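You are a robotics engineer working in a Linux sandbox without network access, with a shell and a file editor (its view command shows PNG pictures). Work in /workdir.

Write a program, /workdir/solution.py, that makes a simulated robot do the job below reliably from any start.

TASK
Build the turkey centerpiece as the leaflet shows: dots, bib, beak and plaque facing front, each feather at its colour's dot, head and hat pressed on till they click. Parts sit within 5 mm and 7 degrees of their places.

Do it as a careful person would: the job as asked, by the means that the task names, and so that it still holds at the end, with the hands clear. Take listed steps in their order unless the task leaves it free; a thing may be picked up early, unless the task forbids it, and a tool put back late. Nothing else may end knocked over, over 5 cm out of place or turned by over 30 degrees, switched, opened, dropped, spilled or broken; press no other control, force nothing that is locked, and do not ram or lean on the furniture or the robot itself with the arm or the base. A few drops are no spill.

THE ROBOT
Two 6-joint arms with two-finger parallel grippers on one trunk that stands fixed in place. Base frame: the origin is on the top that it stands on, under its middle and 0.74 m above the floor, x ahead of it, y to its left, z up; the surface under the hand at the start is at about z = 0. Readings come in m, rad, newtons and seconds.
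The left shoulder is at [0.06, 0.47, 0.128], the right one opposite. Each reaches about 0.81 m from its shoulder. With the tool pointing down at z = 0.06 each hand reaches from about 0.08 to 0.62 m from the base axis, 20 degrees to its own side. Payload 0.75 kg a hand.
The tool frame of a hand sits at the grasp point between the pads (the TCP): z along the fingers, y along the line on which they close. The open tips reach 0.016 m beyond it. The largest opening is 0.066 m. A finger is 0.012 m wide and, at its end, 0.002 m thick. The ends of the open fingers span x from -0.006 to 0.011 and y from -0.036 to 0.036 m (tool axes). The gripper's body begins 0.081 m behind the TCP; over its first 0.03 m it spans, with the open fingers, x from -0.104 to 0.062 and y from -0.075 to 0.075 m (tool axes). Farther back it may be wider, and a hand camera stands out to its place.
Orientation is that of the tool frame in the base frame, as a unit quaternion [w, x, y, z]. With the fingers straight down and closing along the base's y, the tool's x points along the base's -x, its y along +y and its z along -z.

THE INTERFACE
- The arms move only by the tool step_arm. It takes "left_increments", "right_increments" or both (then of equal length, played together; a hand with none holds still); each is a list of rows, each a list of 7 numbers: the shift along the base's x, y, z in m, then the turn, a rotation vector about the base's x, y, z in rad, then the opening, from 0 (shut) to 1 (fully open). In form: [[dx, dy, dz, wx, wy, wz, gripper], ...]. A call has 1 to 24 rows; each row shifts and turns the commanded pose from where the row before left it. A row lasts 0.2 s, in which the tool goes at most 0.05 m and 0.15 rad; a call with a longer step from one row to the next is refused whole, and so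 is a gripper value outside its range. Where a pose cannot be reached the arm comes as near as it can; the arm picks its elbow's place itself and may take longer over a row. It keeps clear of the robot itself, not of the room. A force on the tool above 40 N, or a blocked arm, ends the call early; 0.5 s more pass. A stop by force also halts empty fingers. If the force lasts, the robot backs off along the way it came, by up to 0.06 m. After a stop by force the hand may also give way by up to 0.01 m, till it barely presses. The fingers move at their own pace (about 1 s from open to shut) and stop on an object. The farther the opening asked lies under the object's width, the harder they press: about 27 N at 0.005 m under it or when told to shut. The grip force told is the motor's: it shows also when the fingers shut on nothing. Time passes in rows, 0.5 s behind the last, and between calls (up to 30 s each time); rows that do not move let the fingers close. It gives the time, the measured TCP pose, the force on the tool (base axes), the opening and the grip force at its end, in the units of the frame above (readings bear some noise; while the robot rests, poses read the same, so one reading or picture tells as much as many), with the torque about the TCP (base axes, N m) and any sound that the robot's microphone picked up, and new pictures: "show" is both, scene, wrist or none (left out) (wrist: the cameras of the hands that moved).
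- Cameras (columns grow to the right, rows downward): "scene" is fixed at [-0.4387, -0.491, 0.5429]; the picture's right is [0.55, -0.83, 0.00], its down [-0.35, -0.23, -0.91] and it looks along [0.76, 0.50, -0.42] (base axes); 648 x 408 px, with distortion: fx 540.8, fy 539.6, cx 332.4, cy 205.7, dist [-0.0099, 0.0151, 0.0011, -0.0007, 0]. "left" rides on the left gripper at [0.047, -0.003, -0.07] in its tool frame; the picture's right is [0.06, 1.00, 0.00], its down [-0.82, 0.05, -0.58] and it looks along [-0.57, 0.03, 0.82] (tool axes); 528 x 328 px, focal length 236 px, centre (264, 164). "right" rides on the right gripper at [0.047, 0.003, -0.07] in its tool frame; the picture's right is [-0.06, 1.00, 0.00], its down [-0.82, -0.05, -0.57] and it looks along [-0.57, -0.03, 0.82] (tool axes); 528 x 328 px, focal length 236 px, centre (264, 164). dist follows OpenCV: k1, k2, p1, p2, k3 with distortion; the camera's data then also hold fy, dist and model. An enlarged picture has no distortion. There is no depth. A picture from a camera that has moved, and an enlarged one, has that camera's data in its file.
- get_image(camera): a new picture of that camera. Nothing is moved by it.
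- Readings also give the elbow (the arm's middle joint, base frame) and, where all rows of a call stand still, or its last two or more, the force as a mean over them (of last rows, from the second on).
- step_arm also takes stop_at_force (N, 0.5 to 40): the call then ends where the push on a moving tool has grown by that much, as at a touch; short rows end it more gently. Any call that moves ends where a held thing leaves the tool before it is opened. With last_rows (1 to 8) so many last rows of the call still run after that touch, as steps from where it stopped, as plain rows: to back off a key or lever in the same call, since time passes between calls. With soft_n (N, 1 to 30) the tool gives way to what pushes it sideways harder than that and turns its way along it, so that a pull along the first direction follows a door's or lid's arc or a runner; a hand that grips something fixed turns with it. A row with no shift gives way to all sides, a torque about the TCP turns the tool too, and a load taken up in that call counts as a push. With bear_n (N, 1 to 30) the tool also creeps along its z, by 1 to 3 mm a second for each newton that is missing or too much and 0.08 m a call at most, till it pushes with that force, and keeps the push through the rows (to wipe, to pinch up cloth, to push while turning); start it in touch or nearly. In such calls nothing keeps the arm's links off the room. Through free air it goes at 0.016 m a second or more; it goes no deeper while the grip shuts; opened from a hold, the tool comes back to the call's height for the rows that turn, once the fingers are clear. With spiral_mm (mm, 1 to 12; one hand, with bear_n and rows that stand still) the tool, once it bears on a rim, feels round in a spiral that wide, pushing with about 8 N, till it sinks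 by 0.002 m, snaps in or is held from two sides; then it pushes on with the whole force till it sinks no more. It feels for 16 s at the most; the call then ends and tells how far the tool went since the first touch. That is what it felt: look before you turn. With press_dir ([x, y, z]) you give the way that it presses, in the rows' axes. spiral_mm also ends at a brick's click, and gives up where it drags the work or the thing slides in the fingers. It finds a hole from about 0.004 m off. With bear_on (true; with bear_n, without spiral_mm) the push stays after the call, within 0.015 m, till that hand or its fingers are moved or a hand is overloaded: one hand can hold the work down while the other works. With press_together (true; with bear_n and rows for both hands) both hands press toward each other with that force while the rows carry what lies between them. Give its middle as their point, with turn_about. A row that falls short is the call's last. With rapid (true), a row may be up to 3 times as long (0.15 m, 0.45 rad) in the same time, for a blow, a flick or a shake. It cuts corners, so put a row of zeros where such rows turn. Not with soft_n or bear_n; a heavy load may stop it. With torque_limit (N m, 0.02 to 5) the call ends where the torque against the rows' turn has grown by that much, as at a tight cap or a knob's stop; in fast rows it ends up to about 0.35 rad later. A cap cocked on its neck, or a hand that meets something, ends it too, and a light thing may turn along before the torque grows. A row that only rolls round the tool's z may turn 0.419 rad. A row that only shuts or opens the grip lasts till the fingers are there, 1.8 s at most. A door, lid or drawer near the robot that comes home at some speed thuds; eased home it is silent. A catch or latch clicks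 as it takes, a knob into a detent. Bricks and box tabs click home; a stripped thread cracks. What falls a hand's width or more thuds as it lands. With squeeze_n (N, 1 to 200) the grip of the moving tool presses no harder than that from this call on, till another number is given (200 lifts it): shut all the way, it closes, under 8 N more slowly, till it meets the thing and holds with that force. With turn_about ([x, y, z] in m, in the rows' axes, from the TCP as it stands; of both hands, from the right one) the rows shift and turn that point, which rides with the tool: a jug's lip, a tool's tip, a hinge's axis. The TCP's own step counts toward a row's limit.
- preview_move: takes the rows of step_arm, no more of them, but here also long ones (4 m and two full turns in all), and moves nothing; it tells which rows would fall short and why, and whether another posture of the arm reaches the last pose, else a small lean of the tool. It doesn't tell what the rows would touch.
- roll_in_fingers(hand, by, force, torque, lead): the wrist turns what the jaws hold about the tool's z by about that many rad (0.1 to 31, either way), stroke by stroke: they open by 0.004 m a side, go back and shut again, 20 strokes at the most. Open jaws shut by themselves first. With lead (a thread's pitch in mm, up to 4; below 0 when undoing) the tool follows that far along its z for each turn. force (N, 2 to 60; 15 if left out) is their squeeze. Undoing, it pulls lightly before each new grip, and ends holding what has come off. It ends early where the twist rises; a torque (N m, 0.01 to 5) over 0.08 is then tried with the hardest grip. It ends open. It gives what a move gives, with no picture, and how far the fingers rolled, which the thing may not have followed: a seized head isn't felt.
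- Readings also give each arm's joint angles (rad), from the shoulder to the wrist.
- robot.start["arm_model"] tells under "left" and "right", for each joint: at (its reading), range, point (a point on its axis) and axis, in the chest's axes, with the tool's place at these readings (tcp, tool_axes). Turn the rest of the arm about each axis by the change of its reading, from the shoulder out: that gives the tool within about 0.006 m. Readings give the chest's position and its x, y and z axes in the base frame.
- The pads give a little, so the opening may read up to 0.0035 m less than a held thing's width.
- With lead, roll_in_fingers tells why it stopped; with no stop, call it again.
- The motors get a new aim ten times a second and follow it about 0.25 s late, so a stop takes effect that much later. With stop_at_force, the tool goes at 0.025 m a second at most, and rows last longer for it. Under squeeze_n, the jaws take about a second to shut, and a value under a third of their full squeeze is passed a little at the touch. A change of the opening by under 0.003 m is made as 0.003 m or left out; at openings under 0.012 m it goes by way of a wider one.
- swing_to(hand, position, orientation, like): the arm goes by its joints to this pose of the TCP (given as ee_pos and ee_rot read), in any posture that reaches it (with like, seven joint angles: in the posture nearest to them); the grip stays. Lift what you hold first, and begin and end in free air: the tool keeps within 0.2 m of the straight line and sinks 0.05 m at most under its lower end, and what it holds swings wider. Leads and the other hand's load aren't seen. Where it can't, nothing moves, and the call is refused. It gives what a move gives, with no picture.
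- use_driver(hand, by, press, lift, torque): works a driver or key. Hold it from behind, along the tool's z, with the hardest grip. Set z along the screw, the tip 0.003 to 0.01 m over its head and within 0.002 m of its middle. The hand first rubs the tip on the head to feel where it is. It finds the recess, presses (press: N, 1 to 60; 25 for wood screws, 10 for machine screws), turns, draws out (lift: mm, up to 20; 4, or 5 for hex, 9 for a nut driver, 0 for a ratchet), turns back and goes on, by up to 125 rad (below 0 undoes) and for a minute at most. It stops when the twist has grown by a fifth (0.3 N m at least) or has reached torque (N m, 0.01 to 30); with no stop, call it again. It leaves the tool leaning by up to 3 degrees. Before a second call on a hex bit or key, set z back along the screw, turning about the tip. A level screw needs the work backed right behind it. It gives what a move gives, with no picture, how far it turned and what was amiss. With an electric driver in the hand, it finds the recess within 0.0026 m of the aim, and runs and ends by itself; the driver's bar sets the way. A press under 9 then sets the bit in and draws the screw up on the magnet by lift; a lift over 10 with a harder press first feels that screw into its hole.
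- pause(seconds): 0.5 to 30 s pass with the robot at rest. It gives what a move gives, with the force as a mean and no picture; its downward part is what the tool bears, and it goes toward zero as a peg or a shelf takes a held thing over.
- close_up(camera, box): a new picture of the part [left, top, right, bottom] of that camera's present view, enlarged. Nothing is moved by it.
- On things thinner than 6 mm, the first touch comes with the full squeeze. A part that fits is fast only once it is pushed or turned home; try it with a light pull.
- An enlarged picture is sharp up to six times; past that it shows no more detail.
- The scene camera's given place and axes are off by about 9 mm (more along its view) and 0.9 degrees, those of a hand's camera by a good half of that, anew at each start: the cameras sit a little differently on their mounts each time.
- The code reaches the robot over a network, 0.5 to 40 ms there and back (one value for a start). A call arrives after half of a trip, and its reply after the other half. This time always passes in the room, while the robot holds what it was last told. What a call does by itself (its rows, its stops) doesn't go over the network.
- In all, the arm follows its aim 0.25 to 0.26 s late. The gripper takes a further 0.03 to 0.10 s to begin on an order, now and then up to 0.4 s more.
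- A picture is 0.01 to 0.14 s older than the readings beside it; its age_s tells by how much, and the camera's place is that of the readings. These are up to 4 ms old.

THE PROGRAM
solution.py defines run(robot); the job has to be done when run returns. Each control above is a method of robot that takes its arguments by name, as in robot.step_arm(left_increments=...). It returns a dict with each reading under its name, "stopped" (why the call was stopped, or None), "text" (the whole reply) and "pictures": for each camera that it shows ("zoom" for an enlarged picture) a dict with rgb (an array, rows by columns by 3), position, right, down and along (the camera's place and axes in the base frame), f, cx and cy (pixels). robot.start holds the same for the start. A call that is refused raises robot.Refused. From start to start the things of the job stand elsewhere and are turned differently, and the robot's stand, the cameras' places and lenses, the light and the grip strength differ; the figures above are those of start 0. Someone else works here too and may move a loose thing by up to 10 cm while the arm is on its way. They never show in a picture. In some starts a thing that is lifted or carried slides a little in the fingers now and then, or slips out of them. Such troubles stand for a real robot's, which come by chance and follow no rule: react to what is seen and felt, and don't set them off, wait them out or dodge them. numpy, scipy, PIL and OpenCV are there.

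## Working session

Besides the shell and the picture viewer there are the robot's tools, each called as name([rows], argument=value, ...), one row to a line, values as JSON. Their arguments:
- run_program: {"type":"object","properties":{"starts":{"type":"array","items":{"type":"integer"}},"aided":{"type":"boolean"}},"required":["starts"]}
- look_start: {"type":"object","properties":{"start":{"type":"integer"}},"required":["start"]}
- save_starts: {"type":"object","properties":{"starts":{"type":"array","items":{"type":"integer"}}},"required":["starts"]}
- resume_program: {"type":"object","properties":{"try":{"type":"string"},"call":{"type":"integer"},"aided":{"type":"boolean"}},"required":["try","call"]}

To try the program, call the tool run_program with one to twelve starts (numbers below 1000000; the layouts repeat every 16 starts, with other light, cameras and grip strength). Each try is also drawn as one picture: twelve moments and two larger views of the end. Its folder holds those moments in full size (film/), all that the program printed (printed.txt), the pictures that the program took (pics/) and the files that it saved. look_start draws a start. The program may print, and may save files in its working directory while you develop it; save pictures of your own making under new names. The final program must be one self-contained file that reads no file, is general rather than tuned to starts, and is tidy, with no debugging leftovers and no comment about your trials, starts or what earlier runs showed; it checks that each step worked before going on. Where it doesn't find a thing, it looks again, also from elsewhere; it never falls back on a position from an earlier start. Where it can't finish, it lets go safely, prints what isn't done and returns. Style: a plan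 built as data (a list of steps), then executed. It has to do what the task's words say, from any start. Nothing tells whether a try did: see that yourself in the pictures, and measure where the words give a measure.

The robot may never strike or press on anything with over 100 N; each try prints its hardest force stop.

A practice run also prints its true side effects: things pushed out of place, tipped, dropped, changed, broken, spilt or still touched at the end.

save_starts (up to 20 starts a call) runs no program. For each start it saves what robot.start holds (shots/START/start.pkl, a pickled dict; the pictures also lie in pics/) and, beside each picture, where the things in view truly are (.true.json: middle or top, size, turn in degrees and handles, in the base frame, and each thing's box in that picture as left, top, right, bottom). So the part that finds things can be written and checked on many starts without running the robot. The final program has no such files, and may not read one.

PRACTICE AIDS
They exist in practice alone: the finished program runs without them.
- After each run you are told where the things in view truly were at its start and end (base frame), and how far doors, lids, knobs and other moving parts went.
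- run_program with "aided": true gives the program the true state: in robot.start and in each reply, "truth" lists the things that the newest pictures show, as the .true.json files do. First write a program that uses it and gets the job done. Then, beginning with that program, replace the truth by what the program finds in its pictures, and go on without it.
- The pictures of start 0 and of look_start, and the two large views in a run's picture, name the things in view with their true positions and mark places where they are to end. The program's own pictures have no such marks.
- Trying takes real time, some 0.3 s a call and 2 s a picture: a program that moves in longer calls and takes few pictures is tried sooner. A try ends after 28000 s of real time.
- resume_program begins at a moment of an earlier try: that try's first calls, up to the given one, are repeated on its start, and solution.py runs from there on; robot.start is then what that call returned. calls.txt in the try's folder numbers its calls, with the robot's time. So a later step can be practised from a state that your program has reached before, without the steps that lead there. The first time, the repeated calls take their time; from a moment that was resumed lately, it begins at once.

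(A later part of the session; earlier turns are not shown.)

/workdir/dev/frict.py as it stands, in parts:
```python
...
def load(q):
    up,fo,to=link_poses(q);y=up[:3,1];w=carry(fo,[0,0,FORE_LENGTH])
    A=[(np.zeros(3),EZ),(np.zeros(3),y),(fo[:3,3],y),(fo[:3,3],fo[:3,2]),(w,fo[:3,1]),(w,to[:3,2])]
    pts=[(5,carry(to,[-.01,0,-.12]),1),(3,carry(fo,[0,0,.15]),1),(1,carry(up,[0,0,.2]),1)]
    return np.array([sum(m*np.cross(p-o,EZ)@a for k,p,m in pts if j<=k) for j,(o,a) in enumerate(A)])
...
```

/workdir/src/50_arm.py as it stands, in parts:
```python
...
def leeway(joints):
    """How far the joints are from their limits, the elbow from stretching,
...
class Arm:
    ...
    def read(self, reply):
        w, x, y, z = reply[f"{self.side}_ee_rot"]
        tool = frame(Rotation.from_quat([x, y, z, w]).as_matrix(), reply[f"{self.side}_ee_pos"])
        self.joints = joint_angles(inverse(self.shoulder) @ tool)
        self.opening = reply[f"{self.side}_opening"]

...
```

run_program(starts=[1002,1,7,12], aided=true)

```text
start 1002: the program ran to its end; ended at 886 s after 368 calls; force stops 0; side effects: none; picture: runs/041_start1002/film.png
truly, at the start (base frame, m): turkey plinth middle [0.299, -0.017, 0.016], turned 54.0 degrees; tail fan middle [0.505, -0.274, 0.041], turned -109.0 degrees; purple feather middle [0.271, 0.317, 0.066], turned -64.0 degrees; red feather middle [0.203, 0.25, 0.066], turned -64.0 degrees; orange feather middle [0.149, 0.361, 0.066], turned -64.0 degrees; yellow feather middle [0.298, 0.261, 0.066], turned -64.0 degrees; green feather middle [0.231, 0.194, 0.066], turned -64.0 degrees; teal feather middle [0.243, 0.373, 0.066], turned -64.0 degrees; pink feather middle [0.176, 0.305, 0.066], turned -64.0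 degrees; turkey body middle [0.078, -0.308, 0.045], turned 72.0 degrees; thanks plaque middle [0.298, -0.366, 0.018], turned -82.0 degrees; turkey head middle [0.372, -0.34, 0.021], turned -174.0 degrees; pilgrim hat middle [0.346, -0.526, 0.014], turned -58.0 degrees; feather holder middle [0.23, 0.297, 0.013], turned -64.0 degrees; turkey leaflet middle [0.567, 0.354, 0.133], turned -87.0 degrees
truly, at the end (base frame, m): turkey plinth middle [0.304, 0.053, 0.016], turned 31.0 degrees; tail fan middle [0.505, -0.274, 0.041], turned -109.0 degrees; purple feather middle [0.271, 0.317, 0.066], turned -64.0 degrees; red feather middle [0.203, 0.25, 0.066], turned -64.0 degrees; orange feather middle [0.149, 0.361, 0.066], turned -64.0 degrees; yellow feather middle [0.298, 0.261, 0.066], turned -64.0 degrees; green feather middle [0.231, 0.194, 0.066], turned -64.0 degrees; teal feather middle [0.243, 0.373, 0.066], turned -64.0 degrees; pink feather middle [0.176, 0.305, 0.066], turned -64.0 degrees; turkey body middle [0.186, -0.408, 0.023], turned 31.0 degrees; thanks plaque middle [0.298, -0.366, 0.018], turned -82.0 degrees; turkey head middle [0.372, -0.34, 0.021], turned -174.0 degrees; pilgrim hat middle [0.346, -0.526, 0.014], turned -58.0 degrees; turkey leaflet middle [0.567, 0.354, 0.133], turned -87.0 degrees; feather holder middle [0.23, 0.297, 0.013], turned -64.0 degrees
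toppled body [80, -310, 45] y68.0 t0
  found tilt 0 body [80, -310, 45] y68.0 t0
Setback at 'right': the right arm was stopped: out of reach.
  found tilt 0 body [80, -310, 45] y68.0 t0
Setback at 'right': the right arm was stopped: out of reach.
  found tilt 0 body [80, -310, 45] y68.0 t0
  held body [80, -309, 76] y68.0 t0 believed yaw 68
toppled body [151, -319, 27] y103.0 t77
  found tilt 79 body [151, -319, 26] y103.0 t77
  held body [146, -338, 75] y36.0 t0 believed yaw 35
Setback at 'topple': the right arm was stopped: out of reach.
toppled body [186, -407, 24] y31.0 t93
Setback at 'body': no hand can stand the body up.
Setback at 'body': no hand can stand the body up.
Setback at 'body': no hand can stand the body up.
Setback at 'body': no hand can stand the body up.
Setback at 'body': no hand can stand the body up.
Setback at 'body': no hand can stand the body up.
Not done: body

start 1: the program ran to its end; ended at 729 s after 375 calls; force stops 0; side effects: none; picture: runs/041_start1/film.png
truly, at the start (base frame, m): turkey plinth middle [0.353, 0.12, 0.016], turned -122.0 degrees; tail fan middle [0.411, -0.227, 0.041], turned -81.0 degrees; purple feather middle [0.322, 0.404, 0.066], turned -83.0 degrees; red feather middle [0.236, 0.362, 0.066], turned -83.0 degrees; orange feather middle [0.217, 0.479, 0.066], turned -83.0 degrees; yellow feather middle [0.329, 0.342, 0.066], turned -83.0 degrees; green feather middle [0.243, 0.301, 0.066], turned -83.0 degrees; teal feather middle [0.315, 0.465, 0.066], turned -83.0 degrees; pink feather middle [0.229, 0.424, 0.066], turned -83.0 degrees; turkey body middle [0.468, -0.095, 0.045], turned -152.0 degrees; thanks plaque middle [0.234, -0.115, 0.018], turned -124.0 degrees; turkey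 head middle [0.325, -0.114, 0.021], turned -76.0 degrees; pilgrim hat middle [0.308, -0.264, 0.014], turned -33.0 degrees; feather holder middle [0.277, 0.398, 0.013], turned -83.0 degrees; turkey leaflet middle [0.636, 0.509, 0.133], turned -81.0 degrees; yellow tempera bottle middle [0.735, -0.35, 0.071], turned 0.0 degrees
truly, at the end (base frame, m): turkey plinth middle [0.337, 0.07, 0.016], turned 29.0 degrees; tail fan middle [0.411, -0.227, 0.041], turned -81.0 degrees; purple feather middle [0.322, 0.404, 0.066], turned -83.0 degrees; red feather middle [0.236, 0.362, 0.066], turned -83.0 degrees; orange feather middle [0.217, 0.479, 0.066], turned -83.0 degrees; yellow feather middle [0.329, 0.342, 0.066], turned -83.0 degrees; green feather middle [0.243, 0.301, 0.066], turned -83.0 degrees; teal feather middle [0.315, 0.465, 0.066], turned -83.0 degrees; pink feather middle [0.229, 0.424, 0.066], turned -83.0 degrees; turkey body middle [0.339, 0.069, 0.066], turned 29.0 degrees; thanks plaque middle [0.234, -0.115, 0.018], turned -124.0 degrees; turkey head middle [0.325, -0.114, 0.021], turned -76.0 degrees; pilgrim hat middle [0.308, -0.264, 0.014], turned -33.0 degrees; feather holder middle [0.277, 0.398, 0.013], turned -83.0 degrees; turkey leaflet middle [0.636, 0.509, 0.133], turned -81.0 degrees
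toppled body [474, -100, 45] y-141.0 t0
  found tilt 0 body [474, -100, 45] y-141.0 t0
  held body [473, -102, 74] y-141.0 t0 believed yaw -141
toppled body [505, -146, 26] y-158.0 t77
  found tilt 81 body [505, -146, 26] y-158.0 t77
  held body [489, -115, 74] y-95.0 t0 believed yaw -94
toppled body [486, -117, 45] y-100.0 t0
The turkey is built.

start 7: the program ran to its end; ended at 595 s after 310 calls; force stops 0; side effects: tk body is still touched; picture: runs/041_start7/film.png
truly, at the start (base frame, m): turkey plinth middle [0.359, 0.048, 0.016], turned 80.0 degrees; tail fan middle [0.485, -0.281, 0.041], turned -57.0 degrees; purple feather middle [0.326, 0.332, 0.066], turned -87.0 degrees; red feather middle [0.238, 0.296, 0.066], turned -87.0 degrees; orange feather middle [0.231, 0.419, 0.066], turned -87.0 degrees; yellow feather middle [0.329, 0.27, 0.066], turned -87.0 degrees; green feather middle [0.241, 0.234, 0.066], turned -87.0 degrees; teal feather middle [0.322, 0.394, 0.066], turned -87.0 degrees; pink feather middle [0.234, 0.357, 0.066], turned -87.0 degrees; thanks plaque middle [0.097, -0.174, 0.018], turned -94.0 degrees; turkey head middle [0.395, -0.252, 0.021], turned -8.0 degrees; pilgrim hat middle [0.313, -0.361, 0.014], turned -98.0 degrees; feather holder middle [0.281, 0.329, 0.013], turned -87.0 degrees; turkey leaflet middle [0.62, 0.316, 0.133], turned -88.0 degrees; yellow tempera bottle middle [0.685, -0.45, 0.071], turned 0.0 degrees; brown tempera bottle middle [0.705, -0.54, 0.071], turned 0.0 degrees
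truly, at the end (base frame, m): turkey plinth middle [0.313, 0.049, 0.016], turned 36.0 degrees; tail fan middle [0.485, -0.281, 0.041], turned -57.0 degrees; purple feather middle [0.326, 0.332, 0.066], turned -87.0 degrees; red feather middle [0.238, 0.296, 0.066], turned -87.0 degrees; orange feather middle [0.231, 0.419, 0.066], turned -87.0 degrees; yellow feather middle [0.329, 0.27, 0.066], turned -87.0 degrees; green feather middle [0.241, 0.234, 0.066], turned -87.0 degrees; teal feather middle [0.322, 0.394, 0.066], turned -87.0 degrees; pink feather middle [0.234, 0.357, 0.066], turned -87.0 degrees; turkey body middle [0.393, -0.177, 0.045], turned -125.0 degrees; thanks plaque middle [0.097, -0.174, 0.018], turned -94.0 degrees; turkey head middle [0.395, -0.252, 0.021], turned -8.0 degrees; red tempera bottle middle [0.705, -0.36, 0.071], turned 0.0 degrees; feather holder middle [0.281, 0.329, 0.013], turned -87.0 degrees; yellow tempera bottle middle [0.685, -0.45, 0.071], turned 0.0 degrees; turkey leaflet middle [0.62, 0.316, 0.133], turned -88.0 degrees
toppled body [435, -133, 45] y-136.0 t0
  found tilt 0 body [435, -133, 45] y-136.0 t0
  held body [436, -132, 74] y-136.0 t0 believed yaw -136
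Setback at 'back': the right arm was stopped: stopped in row 6 (right hand): the held thing left the tool; the commanded pose is now the measured one.
Setback at 'back': something is in the way of putting the body down.
Setback at 'back': something is in the way of putting the body down.
Setback at 'back': something is in the way of putting the body down.
Setback at 'back': something is in the way of putting the body down.
Setback at 'back': something is in the way of putting the body down.
Setback at 'take the hands away': something is in the way of putting the body down.
Setback at 'take the hands away': something is in the way of putting the body down.
Setback at 'take the hands away': something is in the way of putting the body down.
Setback at 'take the hands away': something is in the way of putting the body down.
Setback at 'take the hands away': something is in the way of putting the body down.
Setback at 'take the hands away': something is in the way of putting the body down.
Not done: back; topple; right; back; topple; body; take the hands away

start 12: the program ran to its end; ended at 831 s after 410 calls; force stops 0; side effects: none; picture: runs/041_start12/film.png
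truly, at the start (base frame, m): turkey plinth middle [0.387, -0.028, 0.016], turned -103.0 degrees; tail fan middle [0.559, -0.243, 0.041], turned -93.0 degrees; purple feather middle [0.479, 0.301, 0.066], turned -83.0 degrees; red feather middle [0.393, 0.26, 0.066], turned -83.0 degrees; orange feather middle [0.379, 0.383, 0.066], turned -83.0 degrees; yellow feather middle [0.486, 0.239, 0.066], turned -83.0 degrees; green feather middle [0.4, 0.198, 0.066], turned -83.0 degrees; teal feather middle [0.472, 0.362, 0.066], turned -83.0 degrees; pink feather middle [0.386, 0.321, 0.066], turned -83.0 degrees; turkey body middle [0.246, -0.222, 0.045], turned -93.0 degrees; thanks plaque middle [0.147, -0.259, 0.018], turned -88.0 degrees; turkey head middle [0.389, -0.277, 0.021], turned -108.0 degrees; pilgrim hat middle [0.335, -0.494, 0.014], turned 51.0 degrees; feather holder middle [0.434, 0.296, 0.013], turned -83.0 degrees; turkey leaflet middle [0.668, 0.263, 0.133], turned -90.0 degrees
truly, at the end (base frame, m): turkey plinth middle [0.307, 0.051, 0.016], turned 28.0 degrees; tail fan middle [0.559, -0.243, 0.041], turned -93.0 degrees; purple feather middle [0.479, 0.301, 0.066], turned -83.0 degrees; red feather middle [0.393, 0.26, 0.066], turned -83.0 degrees; orange feather middle [0.379, 0.383, 0.066], turned -83.0 degrees; yellow feather middle [0.486, 0.239, 0.066], turned -83.0 degrees; green feather middle [0.4, 0.198, 0.066], turned -83.0 degrees; teal feather middle [0.472, 0.362, 0.066], turned -83.0 degrees; pink feather middle [0.386, 0.321, 0.066], turned -83.0 degrees; turkey body middle [0.308, 0.049, 0.066], turned 29.0 degrees; turkey head middle [0.389, -0.277, 0.021], turned -108.0 degrees; pilgrim hat middle [0.335, -0.494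, 0.014], turned 51.0 degrees; feather holder middle [0.434, 0.296, 0.013], turned -83.0 degrees
toppled body [193, -211, 23] y-100.0 t97
  found tilt 101 body [193, -211, 23] y-100.0 t97
  held body [267, -227, 75] y-77.0 t0 believed yaw -79
toppled body [192, -241, 26] y-93.0 t77
  found tilt 76 body [192, -241, 26] y-93.0 t77
  held body [250, -232, 75] y-90.0 t0 believed yaw -91
toppled body [250, -230, 45] y-90.0 t0
The turkey is built.
```

```bash
cd /workdir && grep -n "" runs/041_start7/dev.txt | sed -n '30,110p' | cut -c1-200
```

```text
30:[200]  put back body
31:[201]  bring body n 2 z 55 tilt 0
32:[208]    felt 44.7 [4.3, 5.9, 10.8] body [438, -138, 45] y-132.0 t0
33:[208] !! SETBACK in set_down : something is in the way of putting the body down
34:[210]  put back body
35:[211]  bring body n 3 z 55 tilt 0
36:[218]    felt 44.6 [-8.1, -6.5, 6.6] body [437, -138, 46] y-131.0 t0
37:[218] !! SETBACK in set_down : something is in the way of putting the body down
38:[220]  put back body
39:[221]  bring body n 3 z 55 tilt 0
40:[228]    felt 44.7 [4.5, 6.4, 7.7] body [437, -137, 45] y-131.0 t0
41:[228] !! SETBACK in set_down : something is in the way of putting the body down
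42:[230]  put back body
43:[231]  bring body n 5 z 54 tilt 0
44:[238]    felt 44.6 [-2.0, -1.3, 12.0] body [456, -168, 46] y-139.0 t0
45:[238] !! SETBACK in set_down : something is in the way of putting the body down
46:[240]  put back body
47:[241]  bring body n 13 z 54 tilt 0
48:[248]    felt 44.8 [-3.9, -1.1, 8.8] body [477, -158, 45] y-160.0 t0
49:[248] !! SETBACK in set_down : something is in the way of putting the body down
50:[250] == take the hands away t 514 cpu 32
51:[250]  put back body
52:[251]  bring body n 10 z 55 tilt 0
53:[258]    felt 44.9 [-7.0, -8.0, 4.5] body [438, -138, 46] y-135.0 t0
54:[258] !! SETBACK in set_down : something is in the way of putting the body down
55:[260]  put back body
56:[261]  bring body n 3 z 55 tilt 0
57:[268]    felt 44.7 [-4.0, -5.3, 5.8] body [437, -137, 46] y-134.0 t0
58:[268] !! SETBACK in set_down : something is in the way of putting the body down
59:[270]  put back body
60:[271]  bring body n 3 z 55 tilt 0
61:[278]    felt 44.7 [3.2, 4.0, 9.1] body [437, -137, 45] y-135.0 t0
62:[278] !! SETBACK in set_down : something is in the way of putting the body down
63:[280]  put back body
64:[281]  bring body n 3 z 55 tilt 0
65:[288]    felt 44.7 [-2.3, -0.5, 6.8] body [437, -137, 45] y-134.0 t0
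66:[288] !! SETBACK in set_down : something is in the way of putting the body down
67:[290]  put back body
68:[291]  bring body n 9 z 55 tilt 0
69:[298]    felt 44.5 [1.2, 2.1, 10.5] body [420, -160, 45] y-124.0 t0
70:[298] !! SETBACK in set_down : something is in the way of putting the body down
71:[300]  put back body
72:[301]  bring body n 7 z 54 tilt 0
73:[308]    felt 44.7 [-0.9, -1.7, 11.0] body [393, -177, 45] y-125.0 t0
74:[308] !! SETBACK in set_down : something is in the way of putting the body down
75:[310] cpu 33 s, wall 542 s
```

```bash
cd /workdir && cat dev/show.py; python3 - <<'E'
import pickle
log,truth=pickle.load(open('runs/041_start7/log.pkl','rb'))
for i,(n,a,r) in enumerate(log):
    if r.get('stopped'):
        k=i
        for j in range(i-6,i+14):
            n,a,r=log[j]
            print(j+1,n,len(a.get('right_increments',[])),r.get('right_ee_pos'),r.get('right_opening'),r.get('right_grasp_force'),r.get('stopped'),r.get('heard'),[ (t['centre'],t['tilt']) for t in r.get('truth',[]) or [] if 'body' in t['name']])
E
```

```text
# show.py RUN calls [scale]: pictures with the prior (red) and fitted (green) edges
exec(open('/workdir/dev/core.py').read())
S=all_shapes();ims=[];lab=[]
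for run,calls in zip(sys.argv[1::2],sys.argv[2::2]):
  V={v.rec['call']:v for v in load_views(run if '/' in run else 'runs/'+run)}
  for c in calls.split(','):
    raw=c.endswith('r');v=V[int(c.rstrip('r'))];im=plain(v);im=np.clip(im*(140/max(np.percentile(im,80),60)),0,255).astype(np.uint8)
    for n,p,cov,fp,fc,sup,cnt in ([] if raw else v.rec['fits'][-3:]):
        oth=arm_parts(v.rec)+[(S[m],P) for m,P in v.rec['things'].items() if m!=n]
        im=draw(v,[(S[n],fp)],oth,im)
    ims.append(im);lab.append('%s %s '%(c,v.rec['side'][0])+' '.join('%.2f'%f[5] for f in v.rec['fits'][-3:]))
sheet(ims,'/workdir/pics/a.png',cols=3,scale=1,labels=lab)
192 step_arm 4 [0.433, -0.1249, 0.0421] 0.066 0.1 None None [([0.435, -0.133, 0.045], 0)]
193 step_arm 4 [0.4341, -0.1229, 0.0405] 0.066 0.0 None None [([0.435, -0.133, 0.045], 0)]
194 step_arm 3 [0.4338, -0.1237, 0.0406] 0.0525 28.0 None None [([0.436, -0.133, 0.046], 0)]
195 step_arm 7 [0.4345, -0.1234, 0.0691] 0.0525 27.9 None None [([0.436, -0.132, 0.074], 0)]
196 get_image 0 None None None None None [([0.436, -0.132, 0.074], 0)]
197 step_arm 8 [0.4319, -0.1255, 0.0974] 0.0525 28.0 None None [([0.434, -0.134, 0.102], 0)]
198 step_arm 6 [0.4339, -0.1221, 0.086] 0.0177 28.0 stopped in row 6 (right hand): the held thing left the tool; the commanded pose is now the measured one None [([0.437, -0.137, 0.045], 0)]
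199 swing_to 0 [0.4339, -0.122, 0.086] 0.0177 28.4 None None [([0.437, -0.137, 0.045], 0)]
200 swing_to 0 [0.4339, -0.122, 0.0861] 0.0177 28.5 None None [([0.438, -0.137, 0.045], 0)]
201 step_arm 5 [0.4318, -0.1233, 0.0937] 0.0177 28.6 None None [([0.435, -0.139, 0.053], 1)]
202 step_arm 5 [0.4339, -0.1226, 0.0863] 0.0177 28.5 None None [([0.437, -0.138, 0.046], 0)]
203 step_arm 4 [0.4341, -0.1225, 0.0862] 0.0177 28.4 None None [([0.438, -0.138, 0.046], 0)]
204 step_arm 4 [0.4341, -0.1226, 0.0861] 0.0177 27.9 None None [([0.438, -0.138, 0.045], 0)]
205 step_arm 4 [0.4341, -0.1226, 0.0862] 0.0177 27.5 None None [([0.438, -0.138, 0.045], 0)]
206 step_arm 4 [0.4341, -0.1227, 0.0861] 0.0177 27.8 None None [([0.438, -0.138, 0.045], 0)]
207 step_arm 5 [0.4341, -0.1227, 0.086] 0.0177 27.6 None None [([0.438, -0.138, 0.045], 0)]
208 step_arm 4 [0.4341, -0.1227, 0.0861] 0.0178 28.0 None None [([0.438, -0.138, 0.045], 0)]
209 swing_to 0 [0.4341, -0.1227, 0.0861] 0.0178 28.4 None None [([0.438, -0.138, 0.045], 0)]
210 swing_to 0 [0.4334, -0.1234, 0.0871] 0.0178 28.1 None None [([0.437, -0.138, 0.046], 0)]
211 step_arm 6 [0.4324, -0.1235, 0.0975] 0.0178 28.0 None None [([0.435, -0.139, 0.057], 1)]
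```

```bash
cd /workdir && python3 - <<'E'
import pickle,glob
for f in sorted(glob.glob('runs/*/log.pkl')):
    try: log,truth=pickle.load(open(f,'rb'))
    except Exception as e: continue
    for i,(n,a,r) in enumerate(log):
        if r.get('stopped') and 'left the tool' in r['stopped']:
            s='right' if 'right hand' in r['stopped'] else 'left'
            print(f,i+1,[log[j][2].get(s+'_opening') for j in range(i-2,min(i+4,len(log)))])
E
sed -n '1,200p' src/30_shapes.py | grep -n "def body_shape" -A12; grep -n "def feather_shape" -A12 src/30_shapes.py; grep -n "def head_shape" -A12 src/30_shapes.py
```

```text
runs/023_start7/log.pkl 173 [0.0181, 0.018, 0.0, 0.0, 0.0, 0.0]
runs/025_start22/log.pkl 449 [0.035, 0.0178, 0.0, 0.0, 0.0, 0.0]
runs/027_start36/log.pkl 186 [0.0181, 0.0181, 0.0, 0.0, 0.0, 0.0]
runs/028_start36/log.pkl 499 [0.0352, 0.0178, 0.0, 0.0, 0.0, 0.0]
runs/032_start81/log.pkl 481 [0.0178, 0.0178, 0.0, 0.0, 0.0, 0.0]
runs/035_start119/log.pkl 182 [0.0181, 0.0181, 0.0, 0.0, 0.0, 0.0]
runs/041_start7/log.pkl 198 [None, 0.0525, 0.0177, 0.0177, 0.0177, 0.0177]
47:def body_shape(belly=((16, 12.5), (22.1, 18.8), (25.6, 35), (24.8, 47.5), (21, 55.4), (16.4, 64), (9.6, 73)),
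48-               neck=(9.6, 83.8), wing=(25.4, 39.1, 4.35, 14.8, 19.4), bib=(-21.5, 37.3, 13.85, 4.8, 17.2)):
49-    foot, creases = block(40, 28, 12.5, "foot")
50-    solids = [Solid(lathe(belly), "brown"), Solid(lathe([(neck[0], 70), neck]), "brown"), foot, peg(80, 91),
51-              Solid(ellipsoid((0, *bib[:2]), bib[2:]), "cream")]
52-    solids += [Solid(ellipsoid((sign * wing[0], 0, wing[1]), wing[2:]), "wing") for sign in (-1, 1)]
53-    tells = [(box((x,), (-25,), (bib[1] + z,)), unit(np.array([x, -20, z])), "cream")
54-             for x, z in ring(10, 0, 10)[:, :2] / MM]
55-    return Shape(solids, [Mark(ring(*neck), "brown", "brown")], creases, tells)
56-
57-
58-def head_shape(middle=16, radius=19, collar=(6, 35.7), top=42.5, beak=(5.2, 28.8, 16), eye=(24, 22.2, 4.2, 2)):
59-    cone = np.r_[ring(beak[0], 17, 12), ring(0.4, beak[1], 6)]
36:def feather_shape(colour, side=((7.5, 24.5), (12.8, 54.5), (15.5, 85), (14.4, 100.6), (9.4, 113.1), (2.7, 119)),
37-                  half=3.7, quill=(5.45, 3.75), tip=(3.7, 3, 2)):
38-    outline = np.array([*side, *[(-x, z) for x, z in side[::-1]]])
39-    stem = np.r_[oblong(*tip[:2]), oblong(*quill, 0, tip[2]), oblong(*quill, 0, side[0][1])]
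40-    return Shape([Solid(slab(outline, half), colour), Solid(stem, "peg")], [], slab_creases(outline, half, colour))
41-
42-
43-def peg(bottom, top):
44-    return Solid(lathe([(2.5, bottom), (2.5, top - 1), (1.5, top)], 12), "peg")
45-
46-
47-def body_shape(belly=((16, 12.5), (22.1, 18.8), (25.6, 35), (24.8, 47.5), (21, 55.4), (16.4, 64), (9.6, 73)),
48-               neck=(9.6, 83.8), wing=(25.4, 39.1, 4.35, 14.8, 19.4), bib=(-21.5, 37.3, 13.85, 4.8, 17.2)):
58:def head_shape(middle=16, radius=19, collar=(6, 35.7), top=42.5, beak=(5.2, 28.8, 16), eye=(24, 22.2, 4.2, 2)):
59-    cone = np.r_[ring(beak[0], 17, 12), ring(0.4, beak[1], 6)]
60-    angle = np.linspace(np.arccos(middle / radius), np.pi - 0.1, 16)
61-    ball = lathe(zip(radius * np.sin(angle), middle - radius * np.cos(angle)), 32)
62-    forward = shift(z=beak[2] * MM) @ turn(EX, 90 * DEG)
63-    solids = [Solid(ball, "face"), Solid(lathe([(collar[0], 30), collar]), "face"),
64-              peg(34, top), Solid(carry(forward, cone), "beak"),
65-              Solid(ellipsoid((3, -18, 8.5), (2.5, 2.5, 5), 12), "any", outlined=False)]
66-    marks = []
67-    for sign in (-1, 1):
68-        socket = shift(z=middle * MM) @ turn(EZ, sign * eye[0] * DEG) @ turn(EX, (90 - eye[1]) * DEG)
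69-        marks += [Mark(carry(socket, ring(eye[2], radius - 0.3, 12)), "white", "face"),
70-                  Mark(carry(socket, ring(eye[3], radius + 0.2, 12)), "black", "white")]
```

```bash
cd /workdir && cut -c1-200 runs/041_start1002/dev.txt | sed -n '18,80p'
```

```text
[158]    recheck sup 0.76 [ 1.5  1.3  0.4 -0.  -0.   0. ] lean 0.0/0
[160]    recheck sup 0.77 [ 0.1 -0.1 -0.2  0.1  0.   0. ] lean 0.1/0
[162]  took body right lean 20 op 51.2
[168] == right t 382 cpu 28
[171]  identify body [ 0.08 -0.31] True sup 0.73
[173]    recheck sup 0.68 [-1.   1.1 -0.1  0.2  0.1  0. ] lean 0.2/0
[175]    recheck sup 0.67 [ 0.2  0.2  0.4 -0.   0.  -0.1] lean 0.2/0
[176] !! SETBACK in take : the right arm was stopped: out of reach
[184]    recheck sup 0.68 [ 0.  -0.3 -0.4 -0.   0.   0.2] lean 0.2/0
[186]    recheck sup 0.67 [-0.2  0.2  0.2 -0.  -0.  -0.2] lean 0.2/0
[187] !! SETBACK in take : the right arm was stopped: out of reach
[195]    recheck sup 0.66 [ 0.7 -0.1 -0.  -0.1 -0.1  0. ] lean 0.0/0
[197]    recheck sup 0.73 [-0.   0.   0.3  0.   0.   0. ] lean 0.1/0
[199]  took body right lean 30 op 53.5
[201] == back t 442 cpu 30
[201]  put back body
[202]  bring body n 7 z 55 tilt 0
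[222]    felt -0.1 [-0.1, -0.9, -1.2] body [79, -310, 45] y69.0 t0
[225]  set down [ 0.08 -0.31]
[225] == topple t 477 cpu 30
[227]    recheck sup 0.76 [-1.1  0.6 -0.1 -0.  -0.   0.3] lean 0.1/0
[229]    recheck sup 0.81 [-0.2  0.   0.1  0.  -0.   0.2] lean 0.0/0
[232]  took body right lean 20 op 49.8
[238] == right t 500 cpu 31
[244]  identify body [ 0.08 -0.31] False sup 0.24
[247]  fallen? [ 0.08 -0.31] True body [151, -319, 26] y103.0 t77
[249]    recheck sup 0.66 [-1.2 -2.4  2.9 -0.5 -1.4 -0.3] lean 77.3/77
[251]    recheck sup 0.70 [ 0.2  0.4  0.5 -0.2 -0.   0. ] lean 77.3/77
[254]  took body right lean 50 op 53.5
[257]  bring body n 40 z 54 tilt 22
[276]    felt -0.1 [1.2, 0.9, -0.8] body [147, -338, 45] y36.0 t0
[286]  identify body [ 0.15 -0.34] True sup 0.78
[286]  set down [ 0.15 -0.34]
[289]    recheck sup 0.77 [ 2.1  0.6 -0.   0.   0.2  0.4] lean 0.2/0
[291]    recheck sup 0.79 [-0.1 -0.3  0.5 -0.1 -0.1 -0.2] lean 0.1/0
[294]  took body right lean 10 op 52.5
[296] == back t 595 cpu 37
[296]  put back body
[297]  bring body n 7 z 55 tilt 0
[317]    felt 2.2 [-1.6, 1.1, -3.7] body [146, -341, 47] y36.0 t1
[320]  set down [ 0.15 -0.34]
[320] == topple t 630 cpu 37
[323]    recheck sup 0.79 [-0.2 -4.1 -0.7  0.1  0.   0.2] lean 0.1/0
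[325]    recheck sup 0.79 [-0.1  0.1  0.4 -0.1 -0.1  0.1] lean 0.1/0
[326] !! SETBACK in take : the right arm was stopped: out of reach
[334]    recheck sup 0.77 [-0.3  0.2 -0.3 -0.   0.1 -0.1] lean 0.1/0
[336]    recheck sup 0.85 [ 0.3  0.2  0.3  0.1 -0.  -0. ] lean 0.1/0
[338]  took body right lean 20 op 49.8
[344] == body t 675 cpu 38
[351]  identify body [ 0.15 -0.34] False sup 0.19
[354]  fallen? [ 0.15 -0.34] True body [186, -408, 23] y31.0 t97
[354] !! SETBACK in do : no hand can stand the body up
[358] !! SETBACK in do : no hand can stand the body up
[360] !! SETBACK in do : no hand can stand the body up
[362] !! SETBACK in do : no hand can stand the body up
[364] !! SETBACK in do : no hand can stand the body up
[366] !! SETBACK in do : no hand can stand the body up
[368] == take the hands away t 886 cpu 452
[368] cpu 452 s, wall 1144 s
```

```bash
cd /workdir && cat dev/core.py | head -30; python3 - <<'E'
import pickle,numpy as np
np.set_printoptions(precision=3,suppress=True,linewidth=200)
log,truth=pickle.load(open('runs/041_start1002/log.pkl','rb'))
for c in (174,176,187,324,326,198,199):
    n,a,r=log[c-1]
    print(c,n,len(a.get('right_increments',[])),r.get('right_ee_pos'),r.get('right_joint angles'),r.get('stopped'),{k:v for k,v in r.items() if not k.startswith(('left','right','truth','chest'))})
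E
grep -n "^17[4-7]\|^18[67]\|^32[56]" runs/041_start1002/calls.txt | cut -c1-600
```

```text
# dev: loads the sources and offers drawing + data helpers
import sys,glob,pickle,json,os,time
for f in sorted(glob.glob('/workdir/src/*.py')): exec(compile(open(f).read(),f,'exec'))
from PIL import Image
np.set_printoptions(precision=2,suppress=True,linewidth=200)
NAMES = {'turkey plinth':'plinth','tail fan':'fan','turkey body':'body','turkey head':'head','pilgrim hat':'hat','thanks plaque':'plaque','feather holder':'holder','turkey leaflet':'leaflet'}
def draw(view,things,others=(),im=None,col=(0,255,0),scale=1):
    if im is None: im=cv2.resize(np.clip(view.rgb*255,0,255).astype(np.uint8),None,fx=scale,fy=scale,interpolation=cv2.INTER_CUBIC)
    for i,(s,p) in enumerate(things):
        e=visible_edges(view,s,p,[t for j,t in enumerate(things) if j!=i]+list(others),250)
        if e is not None:
            for u in (e.pixels+.5)*scale-.5: cv2.circle(im,tuple(int(x) for x in np.round(u*16)),10,col,-1,cv2.LINE_AA,4)
    return im
def plain(view): return np.clip(view.rgb*255,0,255).astype(np.uint8)
def sheet(ims,out,cols=3,scale=.8,rot=True,labels=None):
    h=max(i.shape[0] for i in ims);w=max(i.shape[1] for i in ims);rows=(len(ims)+cols-1)//cols;M=np.zeros((h*rows,w*cols,3),np.uint8)
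    for k,i in enumerate(ims):
        i=np.ascontiguousarray(i[::-1,::-1] if rot else i)
        if labels is not None: cv2.putText(i,str(labels[k]),(4,20),0,.7,(255,255,0),2)
        M[k//cols*h:k//cols*h+i.shape[0],k%cols*w:k%cols*w+i.shape[1]]=i
    Image.fromarray(M).resize((int(M.shape[1]*scale),int(M.shape[0]*scale)),Image.LANCZOS).save(out)
def load_views(run):
    recs=pickle.load(open(run+'/views.pkl','rb'))
    files=[f for f in sorted(glob.glob(run+'/pics/*.png'),key=lambda f:int(os.path.basename(f).split('_')[0])) if not os.path.basename(f).startswith('000_') and 'scene' not in f]
    assert len(files)>=len(recs),(len(files),len(recs))
    out=[]
    for r,f in zip(recs,files):
        v=View(dict(rgb=np.array(Image.open(f).convert('RGB')),f=r['f'],cx=r['cx'],cy=r['cy']),r['camera'],r['gains']);v.rec=r;v.file=f;out.append(v)
    return out
def arm_parts(r):
174 step_arm 8 [0.1043, -0.3117, 0.0567] [0.599, 0.028, 0.0, 2.499, 0.569, 1.393, 0.4] None {'stopped': None, 't': 392.8}
176 step_arm 6 [0.0947, -0.31, 0.049] [0.628, 0.038, 0.0, 2.529, 0.595, 1.351, 0.393] None {'stopped': None, 't': 394.3}
187 step_arm 6 [0.094, -0.3098, 0.0491] [0.632, 0.04, 0.0, 2.529, 0.593, 1.351, 0.394] None {'stopped': None, 't': 415.5}
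324 step_arm 9 [0.1583, -0.3398, 0.0663] [0.668, -0.265, 0.0, 2.484, 0.218, 1.244, 0.494] None {'stopped': None, 't': 639.3}
326 step_arm 6 [0.1528, -0.3415, 0.0489] [0.682, -0.234, 0.0, 2.529, 0.225, 1.169, 0.49] None {'stopped': None, 't': 640.7}
198 step_arm 6 [0.086, -0.3101, 0.0447] [0.846, -0.227, 0.0, 2.616, 0.499, 1.134, 0.684] None {'stopped': None, 't': 438.4}
199 step_arm 3 [0.0864, -0.3098, 0.0446] [0.846, -0.229, 0.0, 2.616, 0.499, 1.133, 0.686] None {'stopped': None, 't': 439.8}
174:174 392.8 s step_arm
175:175 392.9 s close_up
176:176 394.3 s step_arm
177:177 395.0 s swing_to
186:186 414.1 s close_up
187:187 415.5 s step_arm
325:325 639.3 s close_up
326:326 640.7 s step_arm
```

```bash
cd /workdir; python3 - <<'E'
exec(open('/workdir/dev/core.py').read())
np.set_printoptions(precision=3,suppress=True,linewidth=200)
s=pickle.load(open('shots/0/start.pkl','rb'))
print(s['arm_model']['right']['range'])
M=pickle.load(open('runs/041_start1002/moves.pkl','rb'))
for m in M:
    if m['call'] in(174,198,324,162,232,338,294,254): print(m['call'],m['path'][-1],m['q'],leeway(m['path'][-1]))
log,truth=pickle.load(open('runs/041_start1002/log.pkl','rb'))
for c in (176,187,326):
    print(c,np.sum(log[c-1][1]['right_increments'],0))
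# largest elbow angles seen in all runs
best=[]
for f in sorted(glob.glob('runs/03[2-9]*/log.pkl')):
    log,_=pickle.load(open(f,'rb'))
    for i,(n,a,r) in enumerate(log):
        for side in('left','right'):
            q=r.get(side+'_joint angles')
            if q and q[3]>2.5 and side+'_increments' in a: best.append((q[3],f,i+1,q))
for b in sorted(best)[::-1][:25]: print(b)
E
```

```text
[[-3.05433, 3.05433], [-1.81514, 1.22173], [0.0, 0.0], [0.03491, 3.10669], [-3.05433, 3.05433], [-1.8326, 2.19911], [-3.05433, 3.05433]]
174 [0.606 0.225 2.301 0.567 1.392 0.404] [0.599 0.222 2.305 0.568 1.391 0.402] 0.2987555015442531
198 [ 0.85  -0.032  2.423  0.497  1.13   0.683] [ 0.845 -0.032  2.421  0.499  1.135  0.683] 0.17685655425679014
324 [ 0.667 -0.067  2.294  0.22   1.234  0.483] [ 0.67  -0.07   2.288  0.218  1.243  0.497] 0.30573769261790984
176 [-0.017  0.003 -0.014 -0.003  0.001  0.001  6.   ]
187 [-0.017  0.002 -0.014 -0.004 -0.001 -0.005  6.   ]
326 [-0.008 -0.001 -0.021 -0.    -0.001  0.004  6.   ]
(2.656, 'runs/035_start111/log.pkl', 254, [0.476, -0.572, 0.0, 2.656, 2.281, 1.81, 0.281])
(2.644, 'runs/034_start100/log.pkl', 317, [0.906, -0.717, 0.0, 2.644, 2.73, 0.625, -0.138])
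(2.637, 'runs/035_start119/log.pkl', 349, [0.946, -0.429, 0.0, 2.637, 2.145, 0.579, -0.559])
(2.627, 'runs/034_start81/log.pkl', 270, [0.393, -0.653, 0.0, 2.627, -0.426, 1.18, 2.145])
(2.627, 'runs/034_start81/log.pkl', 269, [0.394, -0.653, 0.0, 2.627, -0.426, 1.183, 2.145])
(2.625, 'runs/035_start111/log.pkl', 288, [1.888, -0.754, 0.0, 2.625, -1.766, 0.859, -1.459])
(2.623, 'runs/032_start49/log.pkl', 290, [0.408, -0.646, 0.0, 2.623, -0.431, 1.192, 2.176])
(2.623, 'runs/032_start49/log.pkl', 289, [0.408, -0.646, 0.0, 2.623, -0.431, 1.194, 2.176])
(2.62, 'runs/035_start112/log.pkl', 582, [0.524, -0.323, 0.0, 2.62, 0.213, 0.803, -1.6])
(2.62, 'runs/032_start57/log.pkl', 351, [2.08, -0.548, 0.0, 2.62, -2.101, 0.993, -1.429])
(2.62, 'runs/032_start49/log.pkl', 288, [0.403, -0.648, 0.0, 2.62, -0.431, 1.192, 2.173])
(2.618, 'runs/035_start112/log.pkl', 584, [0.524, -0.319, 0.0, 2.618, 0.215, 0.805, -1.607])
(2.618, 'runs/035_start112/log.pkl', 583, [0.524, -0.319, 0.0, 2.618, 0.216, 0.801, -1.604])
(2.616, 'runs/035_start112/log.pkl', 586, [0.524, -0.319, 0.0, 2.616, 0.209, 0.801, -1.602])
(2.616, 'runs/035_start112/log.pkl', 585, [0.522, -0.319, 0.0, 2.616, 0.213, 0.805, -1.604])
(2.615, 'runs/034_start100/log.pkl', 517, [0.229, -0.766, 0.0, 2.615, 1.396, 0.593, 1.539])
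(2.613, 'runs/035_start112/log.pkl', 581, [0.524, -0.323, 0.0, 2.613, 0.211, 0.806, -1.6])
(2.608, 'runs/034_start106/log.pkl', 318, [1.621, -0.288, 0.0, 2.608, -2.436, 1.114, -0.597])
(2.608, 'runs/032_start81/log.pkl', 284, [0.449, -0.625, 0.0, 2.608, -0.445, 1.222, 2.234])
(2.608, 'runs/032_start81/log.pkl', 283, [0.45, -0.628, 0.0, 2.608, -0.445, 1.222, 2.234])
(2.608, 'runs/032_start81/log.pkl', 282, [0.454, -0.621, 0.0, 2.608, -0.447, 1.225, 2.246])
(2.601, 'runs/035_start113/log.pkl', 283, [0.476, -0.618, 0.0, 2.601, -0.44, 1.227, -0.894])
(2.601, 'runs/035_start113/log.pkl', 282, [0.476, -0.618, 0.0, 2.601, -0.438, 1.227, -0.894])
(2.597, 'runs/035_start109/log.pkl', 321, [2.037, -0.6, 0.0, 2.597, -1.89, 0.932, -1.471])
(2.594, 'runs/033_start2/log.pkl', 111, [-0.232, -0.688, 0.0, 2.594, 1.002, 1.491, 0.094])
```

```bash
cd /workdir && python3 - <<'E'
exec(open('/workdir/dev/core.py').read())
np.set_printoptions(precision=3,suppress=True,linewidth=200)
log,truth=pickle.load(open('runs/041_start1002/log.pkl','rb'))
for c in [*range(156,166),*range(172,204),*range(320,340)]:
    n,a,r=log[c-1]
    if 'right_joint angles' in r: print(c,n,len(a.get('right_increments',[])),r.get('right_ee_pos'),r.get('right_joint angles'),r['right_ft_force'],r['right_opening'])
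E
ls runs/041_start1002; grep -rn "out of reach" runs/*/printed.txt runs/*/dev.txt | cut -c1-160 | tail -20
```

```text
156 step_arm 24 [0.1675, -0.3194, 0.2152] [0.93, -0.48, 0.0, 2.08, 0.021, 1.688, 0.525] [3.8, 3.2, 1.9] 0.066
157 step_arm 14 [0.0931, -0.3025, 0.1031] [1.117, -0.33, 0.0, 2.395, 0.223, 1.384, 0.581] [-1.7, -2.0, 0.2] 0.066
159 step_arm 8 [0.0887, -0.3041, 0.0655] [1.131, -0.262, 0.0, 2.482, 0.241, 1.225, 0.565] [0.2, 0.3, 0.5] 0.066
161 step_arm 6 [0.0819, -0.307, 0.0435] [1.15, -0.216, 0.0, 2.536, 0.26, 1.127, 0.552] [-1.5, -0.9, 1.0] 0.066
162 step_arm 3 [0.0815, -0.3067, 0.0437] [1.15, -0.216, 0.0, 2.534, 0.264, 1.127, 0.55] [-1.5, -1.6, 0.1] 0.0512
163 step_arm 7 [0.0811, -0.3056, 0.0736] [1.154, -0.3, 0.0, 2.484, 0.251, 1.255, 0.586] [1.6, 0.7, -0.8] 0.0512
164 step_arm 14 [0.0792, -0.2835, 0.059] [1.342, 0.18, 0.0, 2.175, 0.119, 1.56, 0.934] [-0.3, -2.0, -2.2] 0.0512
165 step_arm 3 [0.0785, -0.2833, 0.0588] [1.342, 0.18, 0.0, 2.175, 0.12, 1.56, 0.934] [-0.2, 0.9, -0.5] 0.066
172 step_arm 18 [0.1245, -0.3134, 0.0882] [0.553, -0.031, 0.0, 2.41, 0.52, 1.536, 0.454] [-0.5, 1.0, 0.6] 0.066
174 step_arm 8 [0.1043, -0.3117, 0.0567] [0.599, 0.028, 0.0, 2.499, 0.569, 1.393, 0.4] [-1.3, -1.7, -0.3] 0.066
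176 step_arm 6 [0.0947, -0.31, 0.049] [0.628, 0.038, 0.0, 2.529, 0.595, 1.351, 0.393] [1.6, -0.2, 2.4] 0.066
177 swing_to 0 [0.0946, -0.31, 0.049] [0.628, 0.038, 0.0, 2.529, 0.595, 1.351, 0.393] [1.2, -0.4, 2.5] 0.066
178 step_arm 6 [0.1094, -0.3123, 0.0644] [0.586, 0.012, 0.0, 2.478, 0.553, 1.429, 0.403] [-2.6, -0.4, -1.5] 0.066
179 step_arm 8 [0.1305, -0.3142, 0.0925] [0.536, -0.028, 0.0, 2.389, 0.513, 1.56, 0.443] [1.8, 2.2, -2.3] 0.066
180 swing_to 0 [0.1308, -0.3141, 0.0922] [0.536, -0.028, 0.0, 2.389, 0.513, 1.559, 0.443] [1.6, 1.5, -0.4] 0.066
181 step_arm 24 [0.3525, -0.5429, 0.3378] [-0.243, -0.391, 0.0, 1.642, -0.003, 1.501, 0.007] [-0.3, 0.9, -1.3] 0.066
182 step_arm 24 [0.125, -0.3136, 0.095] [0.548, -0.075, 0.0, 2.414, 0.522, 1.543, 0.461] [0.7, -0.4, 2.6] 0.066
183 step_arm 3 [0.1229, -0.3144, 0.0885] [0.55, -0.038, 0.0, 2.419, 0.525, 1.534, 0.449] [-1.7, -2.1, -0.9] 0.066
185 step_arm 8 [0.1042, -0.3104, 0.0566] [0.606, 0.035, 0.0, 2.494, 0.569, 1.396, 0.396] [-0.5, -0.8, -0.6] 0.066
187 step_arm 6 [0.094, -0.3098, 0.0491] [0.632, 0.04, 0.0, 2.529, 0.593, 1.351, 0.394] [1.4, -0.8, 2.5] 0.066
188 swing_to 0 [0.0939, -0.3098, 0.0491] [0.632, 0.04, 0.0, 2.529, 0.593, 1.351, 0.394] [1.1, 0.0, 2.4] 0.066
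189 step_arm 6 [0.1092, -0.3112, 0.0639] [0.592, 0.014, 0.0, 2.477, 0.557, 1.426, 0.407] [-0.1, -0.4, -0.8] 0.066
190 step_arm 8 [0.1284, -0.3149, 0.094] [0.541, -0.037, 0.0, 2.393, 0.511, 1.564, 0.447] [1.5, 1.4, -2.0] 0.066
191 swing_to 0 [0.1284, -0.3149, 0.094] [0.541, -0.037, 0.0, 2.393, 0.511, 1.564, 0.447] [-0.9, 0.0, 0.5] 0.066
192 step_arm 24 [0.352, -0.5419, 0.3373] [-0.236, -0.394, 0.0, 1.646, -0.007, 1.499, 0.009] [2.6, -0.2, 1.9] 0.066
193 step_arm 24 [0.2152, -0.3323, 0.1739] [0.654, -0.621, 0.0, 2.314, 0.079, 1.271, 0.749] [0.8, 0.0, 2.4] 0.066
194 step_arm 9 [0.1096, -0.3136, 0.0993] [0.745, -0.342, 0.0, 2.48, 0.426, 1.391, 0.717] [0.6, -0.8, 0.4] 0.066
196 step_arm 8 [0.096, -0.3109, 0.0627] [0.801, -0.269, 0.0, 2.571, 0.468, 1.225, 0.691] [0.6, -0.3, -1.3] 0.066
198 step_arm 6 [0.086, -0.3101, 0.0447] [0.846, -0.227, 0.0, 2.616, 0.499, 1.134, 0.684] [0.0, -1.9, -1.4] 0.066
199 step_arm 3 [0.0864, -0.3098, 0.0446] [0.846, -0.229, 0.0, 2.616, 0.499, 1.133, 0.686] [2.3, 1.2, 0.4] 0.0535
200 step_arm 7 [0.0856, -0.3094, 0.0748] [0.848, -0.328, 0.0, 2.567, 0.473, 1.264, 0.764] [1.1, 0.5, -1.2] 0.0535
202 step_arm 10 [0.0845, -0.3113, 0.0987] [0.855, -0.391, 0.0, 2.52, 0.456, 1.368, 0.803] [0.7, 0.0, -2.5] 0.0535
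203 step_arm 5 [0.0859, -0.309, 0.0841] [0.855, -0.351, 0.0, 2.546, 0.464, 1.302, 0.775] [-0.4, 1.6, -0.8] 0.0535
320 step_arm 8 [0.1465, -0.345, 0.1108] [0.771, -0.744, 0.0, 2.59, 0.159, 1.197, -0.932] [-0.6, -0.8, -0.7] 0.066
321 step_arm 24 [0.1665, -0.3341, 0.1045] [0.67, -0.314, 0.0, 2.375, 0.208, 1.401, 0.52] [-0.1, 1.2, 2.3] 0.066
322 step_arm 2 [0.1669, -0.3345, 0.1041] [0.668, -0.314, 0.0, 2.375, 0.204, 1.398, 0.52] [-1.6, -1.0, 0.1] 0.066
324 step_arm 9 [0.1583, -0.3398, 0.0663] [0.668, -0.265, 0.0, 2.484, 0.218, 1.244, 0.494] [-2.1, -1.5, -0.6] 0.066
326 step_arm 6 [0.1528, -0.3415, 0.0489] [0.682, -0.234, 0.0, 2.529, 0.225, 1.169, 0.49] [0.9, 0.4, 2.2] 0.066
327 swing_to 0 [0.1527, -0.3416, 0.0486] [0.682, -0.234, 0.0, 2.529, 0.225, 1.168, 0.489] [2.0, 0.0, 1.9] 0.066
328 step_arm 6 [0.1596, -0.3399, 0.0696] [0.668, -0.272, 0.0, 2.475, 0.215, 1.257, 0.487] [1.4, 1.4, -1.2] 0.066
329 step_arm 8 [0.1666, -0.3395, 0.1075] [0.651, -0.332, 0.0, 2.379, 0.199, 1.415, 0.503] [0.5, 1.5, -2.9] 0.066
330 swing_to 0 [0.1664, -0.3396, 0.1077] [0.651, -0.332, 0.0, 2.379, 0.199, 1.417, 0.503] [-2.7, -2.7, 0.0] 0.066
331 step_arm 24 [0.3507, -0.5436, 0.3375] [-0.246, -0.394, 0.0, 1.646, -0.003, 1.503, 0.002] [-2.5, 1.9, -3.9] 0.066
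332 step_arm 24 [0.1901, -0.3207, 0.1221] [0.874, -0.272, 0.0, 2.25, -0.021, 1.44, -0.082] [0.7, 0.7, 3.2] 0.066
333 step_arm 5 [0.1546, -0.3249, 0.1017] [1.019, -0.253, 0.0, 2.33, -0.023, 1.433, -0.101] [0.1, 0.4, -1.7] 0.066
335 step_arm 8 [0.1502, -0.3323, 0.0642] [1.018, -0.204, 0.0, 2.431, -0.023, 1.278, -0.098] [-1.3, -3.0, -0.6] 0.066
337 step_arm 6 [0.1468, -0.3385, 0.0438] [1.014, -0.171, 0.0, 2.485, -0.024, 1.19, -0.096] [-1.9, -0.8, -1.1] 0.066
338 step_arm 3 [0.1471, -0.3384, 0.0437] [1.014, -0.171, 0.0, 2.485, -0.024, 1.189, -0.093] [1.2, 0.0, 1.2] 0.0498
339 step_arm 7 [0.1462, -0.339, 0.0742] [1.014, -0.255, 0.0, 2.438, -0.023, 1.321, -0.091] [-0.6, -1.9, -0.9] 0.0498
calls.txt
dev.txt
film
film.png
log.pkl
moves.pkl
pics
printed.txt
solution.py
views.pkl
runs/022_start9/printed.txt:2:Setback at 'fit the yellow feather': the right arm was stopped: out of reach.
runs/022_start9/printed.txt:4:Setback at 'fit the yellow feather': the left arm was stopped: out of reach.
runs/041_start1002/printed.txt:3:Setback at 'right': the right arm was stopped: out of reach.
runs/041_start1002/printed.txt:5:Setback at 'right': the right arm was stopped: out of reach.
runs/041_start1002/printed.txt:11:Setback at 'topple': the right arm was stopped: out of reach.
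runs/022_start9/dev.txt:37:[237] !! SETBACK in mount : the right arm was stopped: out of reach
runs/022_start9/dev.txt:39:[242] !! SETBACK in mount : the left arm was stopped: out of reach
runs/022_start9/dev.txt:42:[249] !! SETBACK in set_down : the left arm was stopped: out of reach
runs/022_start9/dev.txt:43:[250] !! SETBACK in clear_hands : the left arm was stopped: out of reach
runs/041_start1002/dev.txt:25:[176] !! SETBACK in take : the right arm was stopped: out of reach
runs/041_start1002/dev.txt:28:[187] !! SETBACK in take : the right arm was stopped: out of reach
runs/041_start1002/dev.txt:62:[326] !! SETBACK in take : the right arm was stopped: out of reach
```

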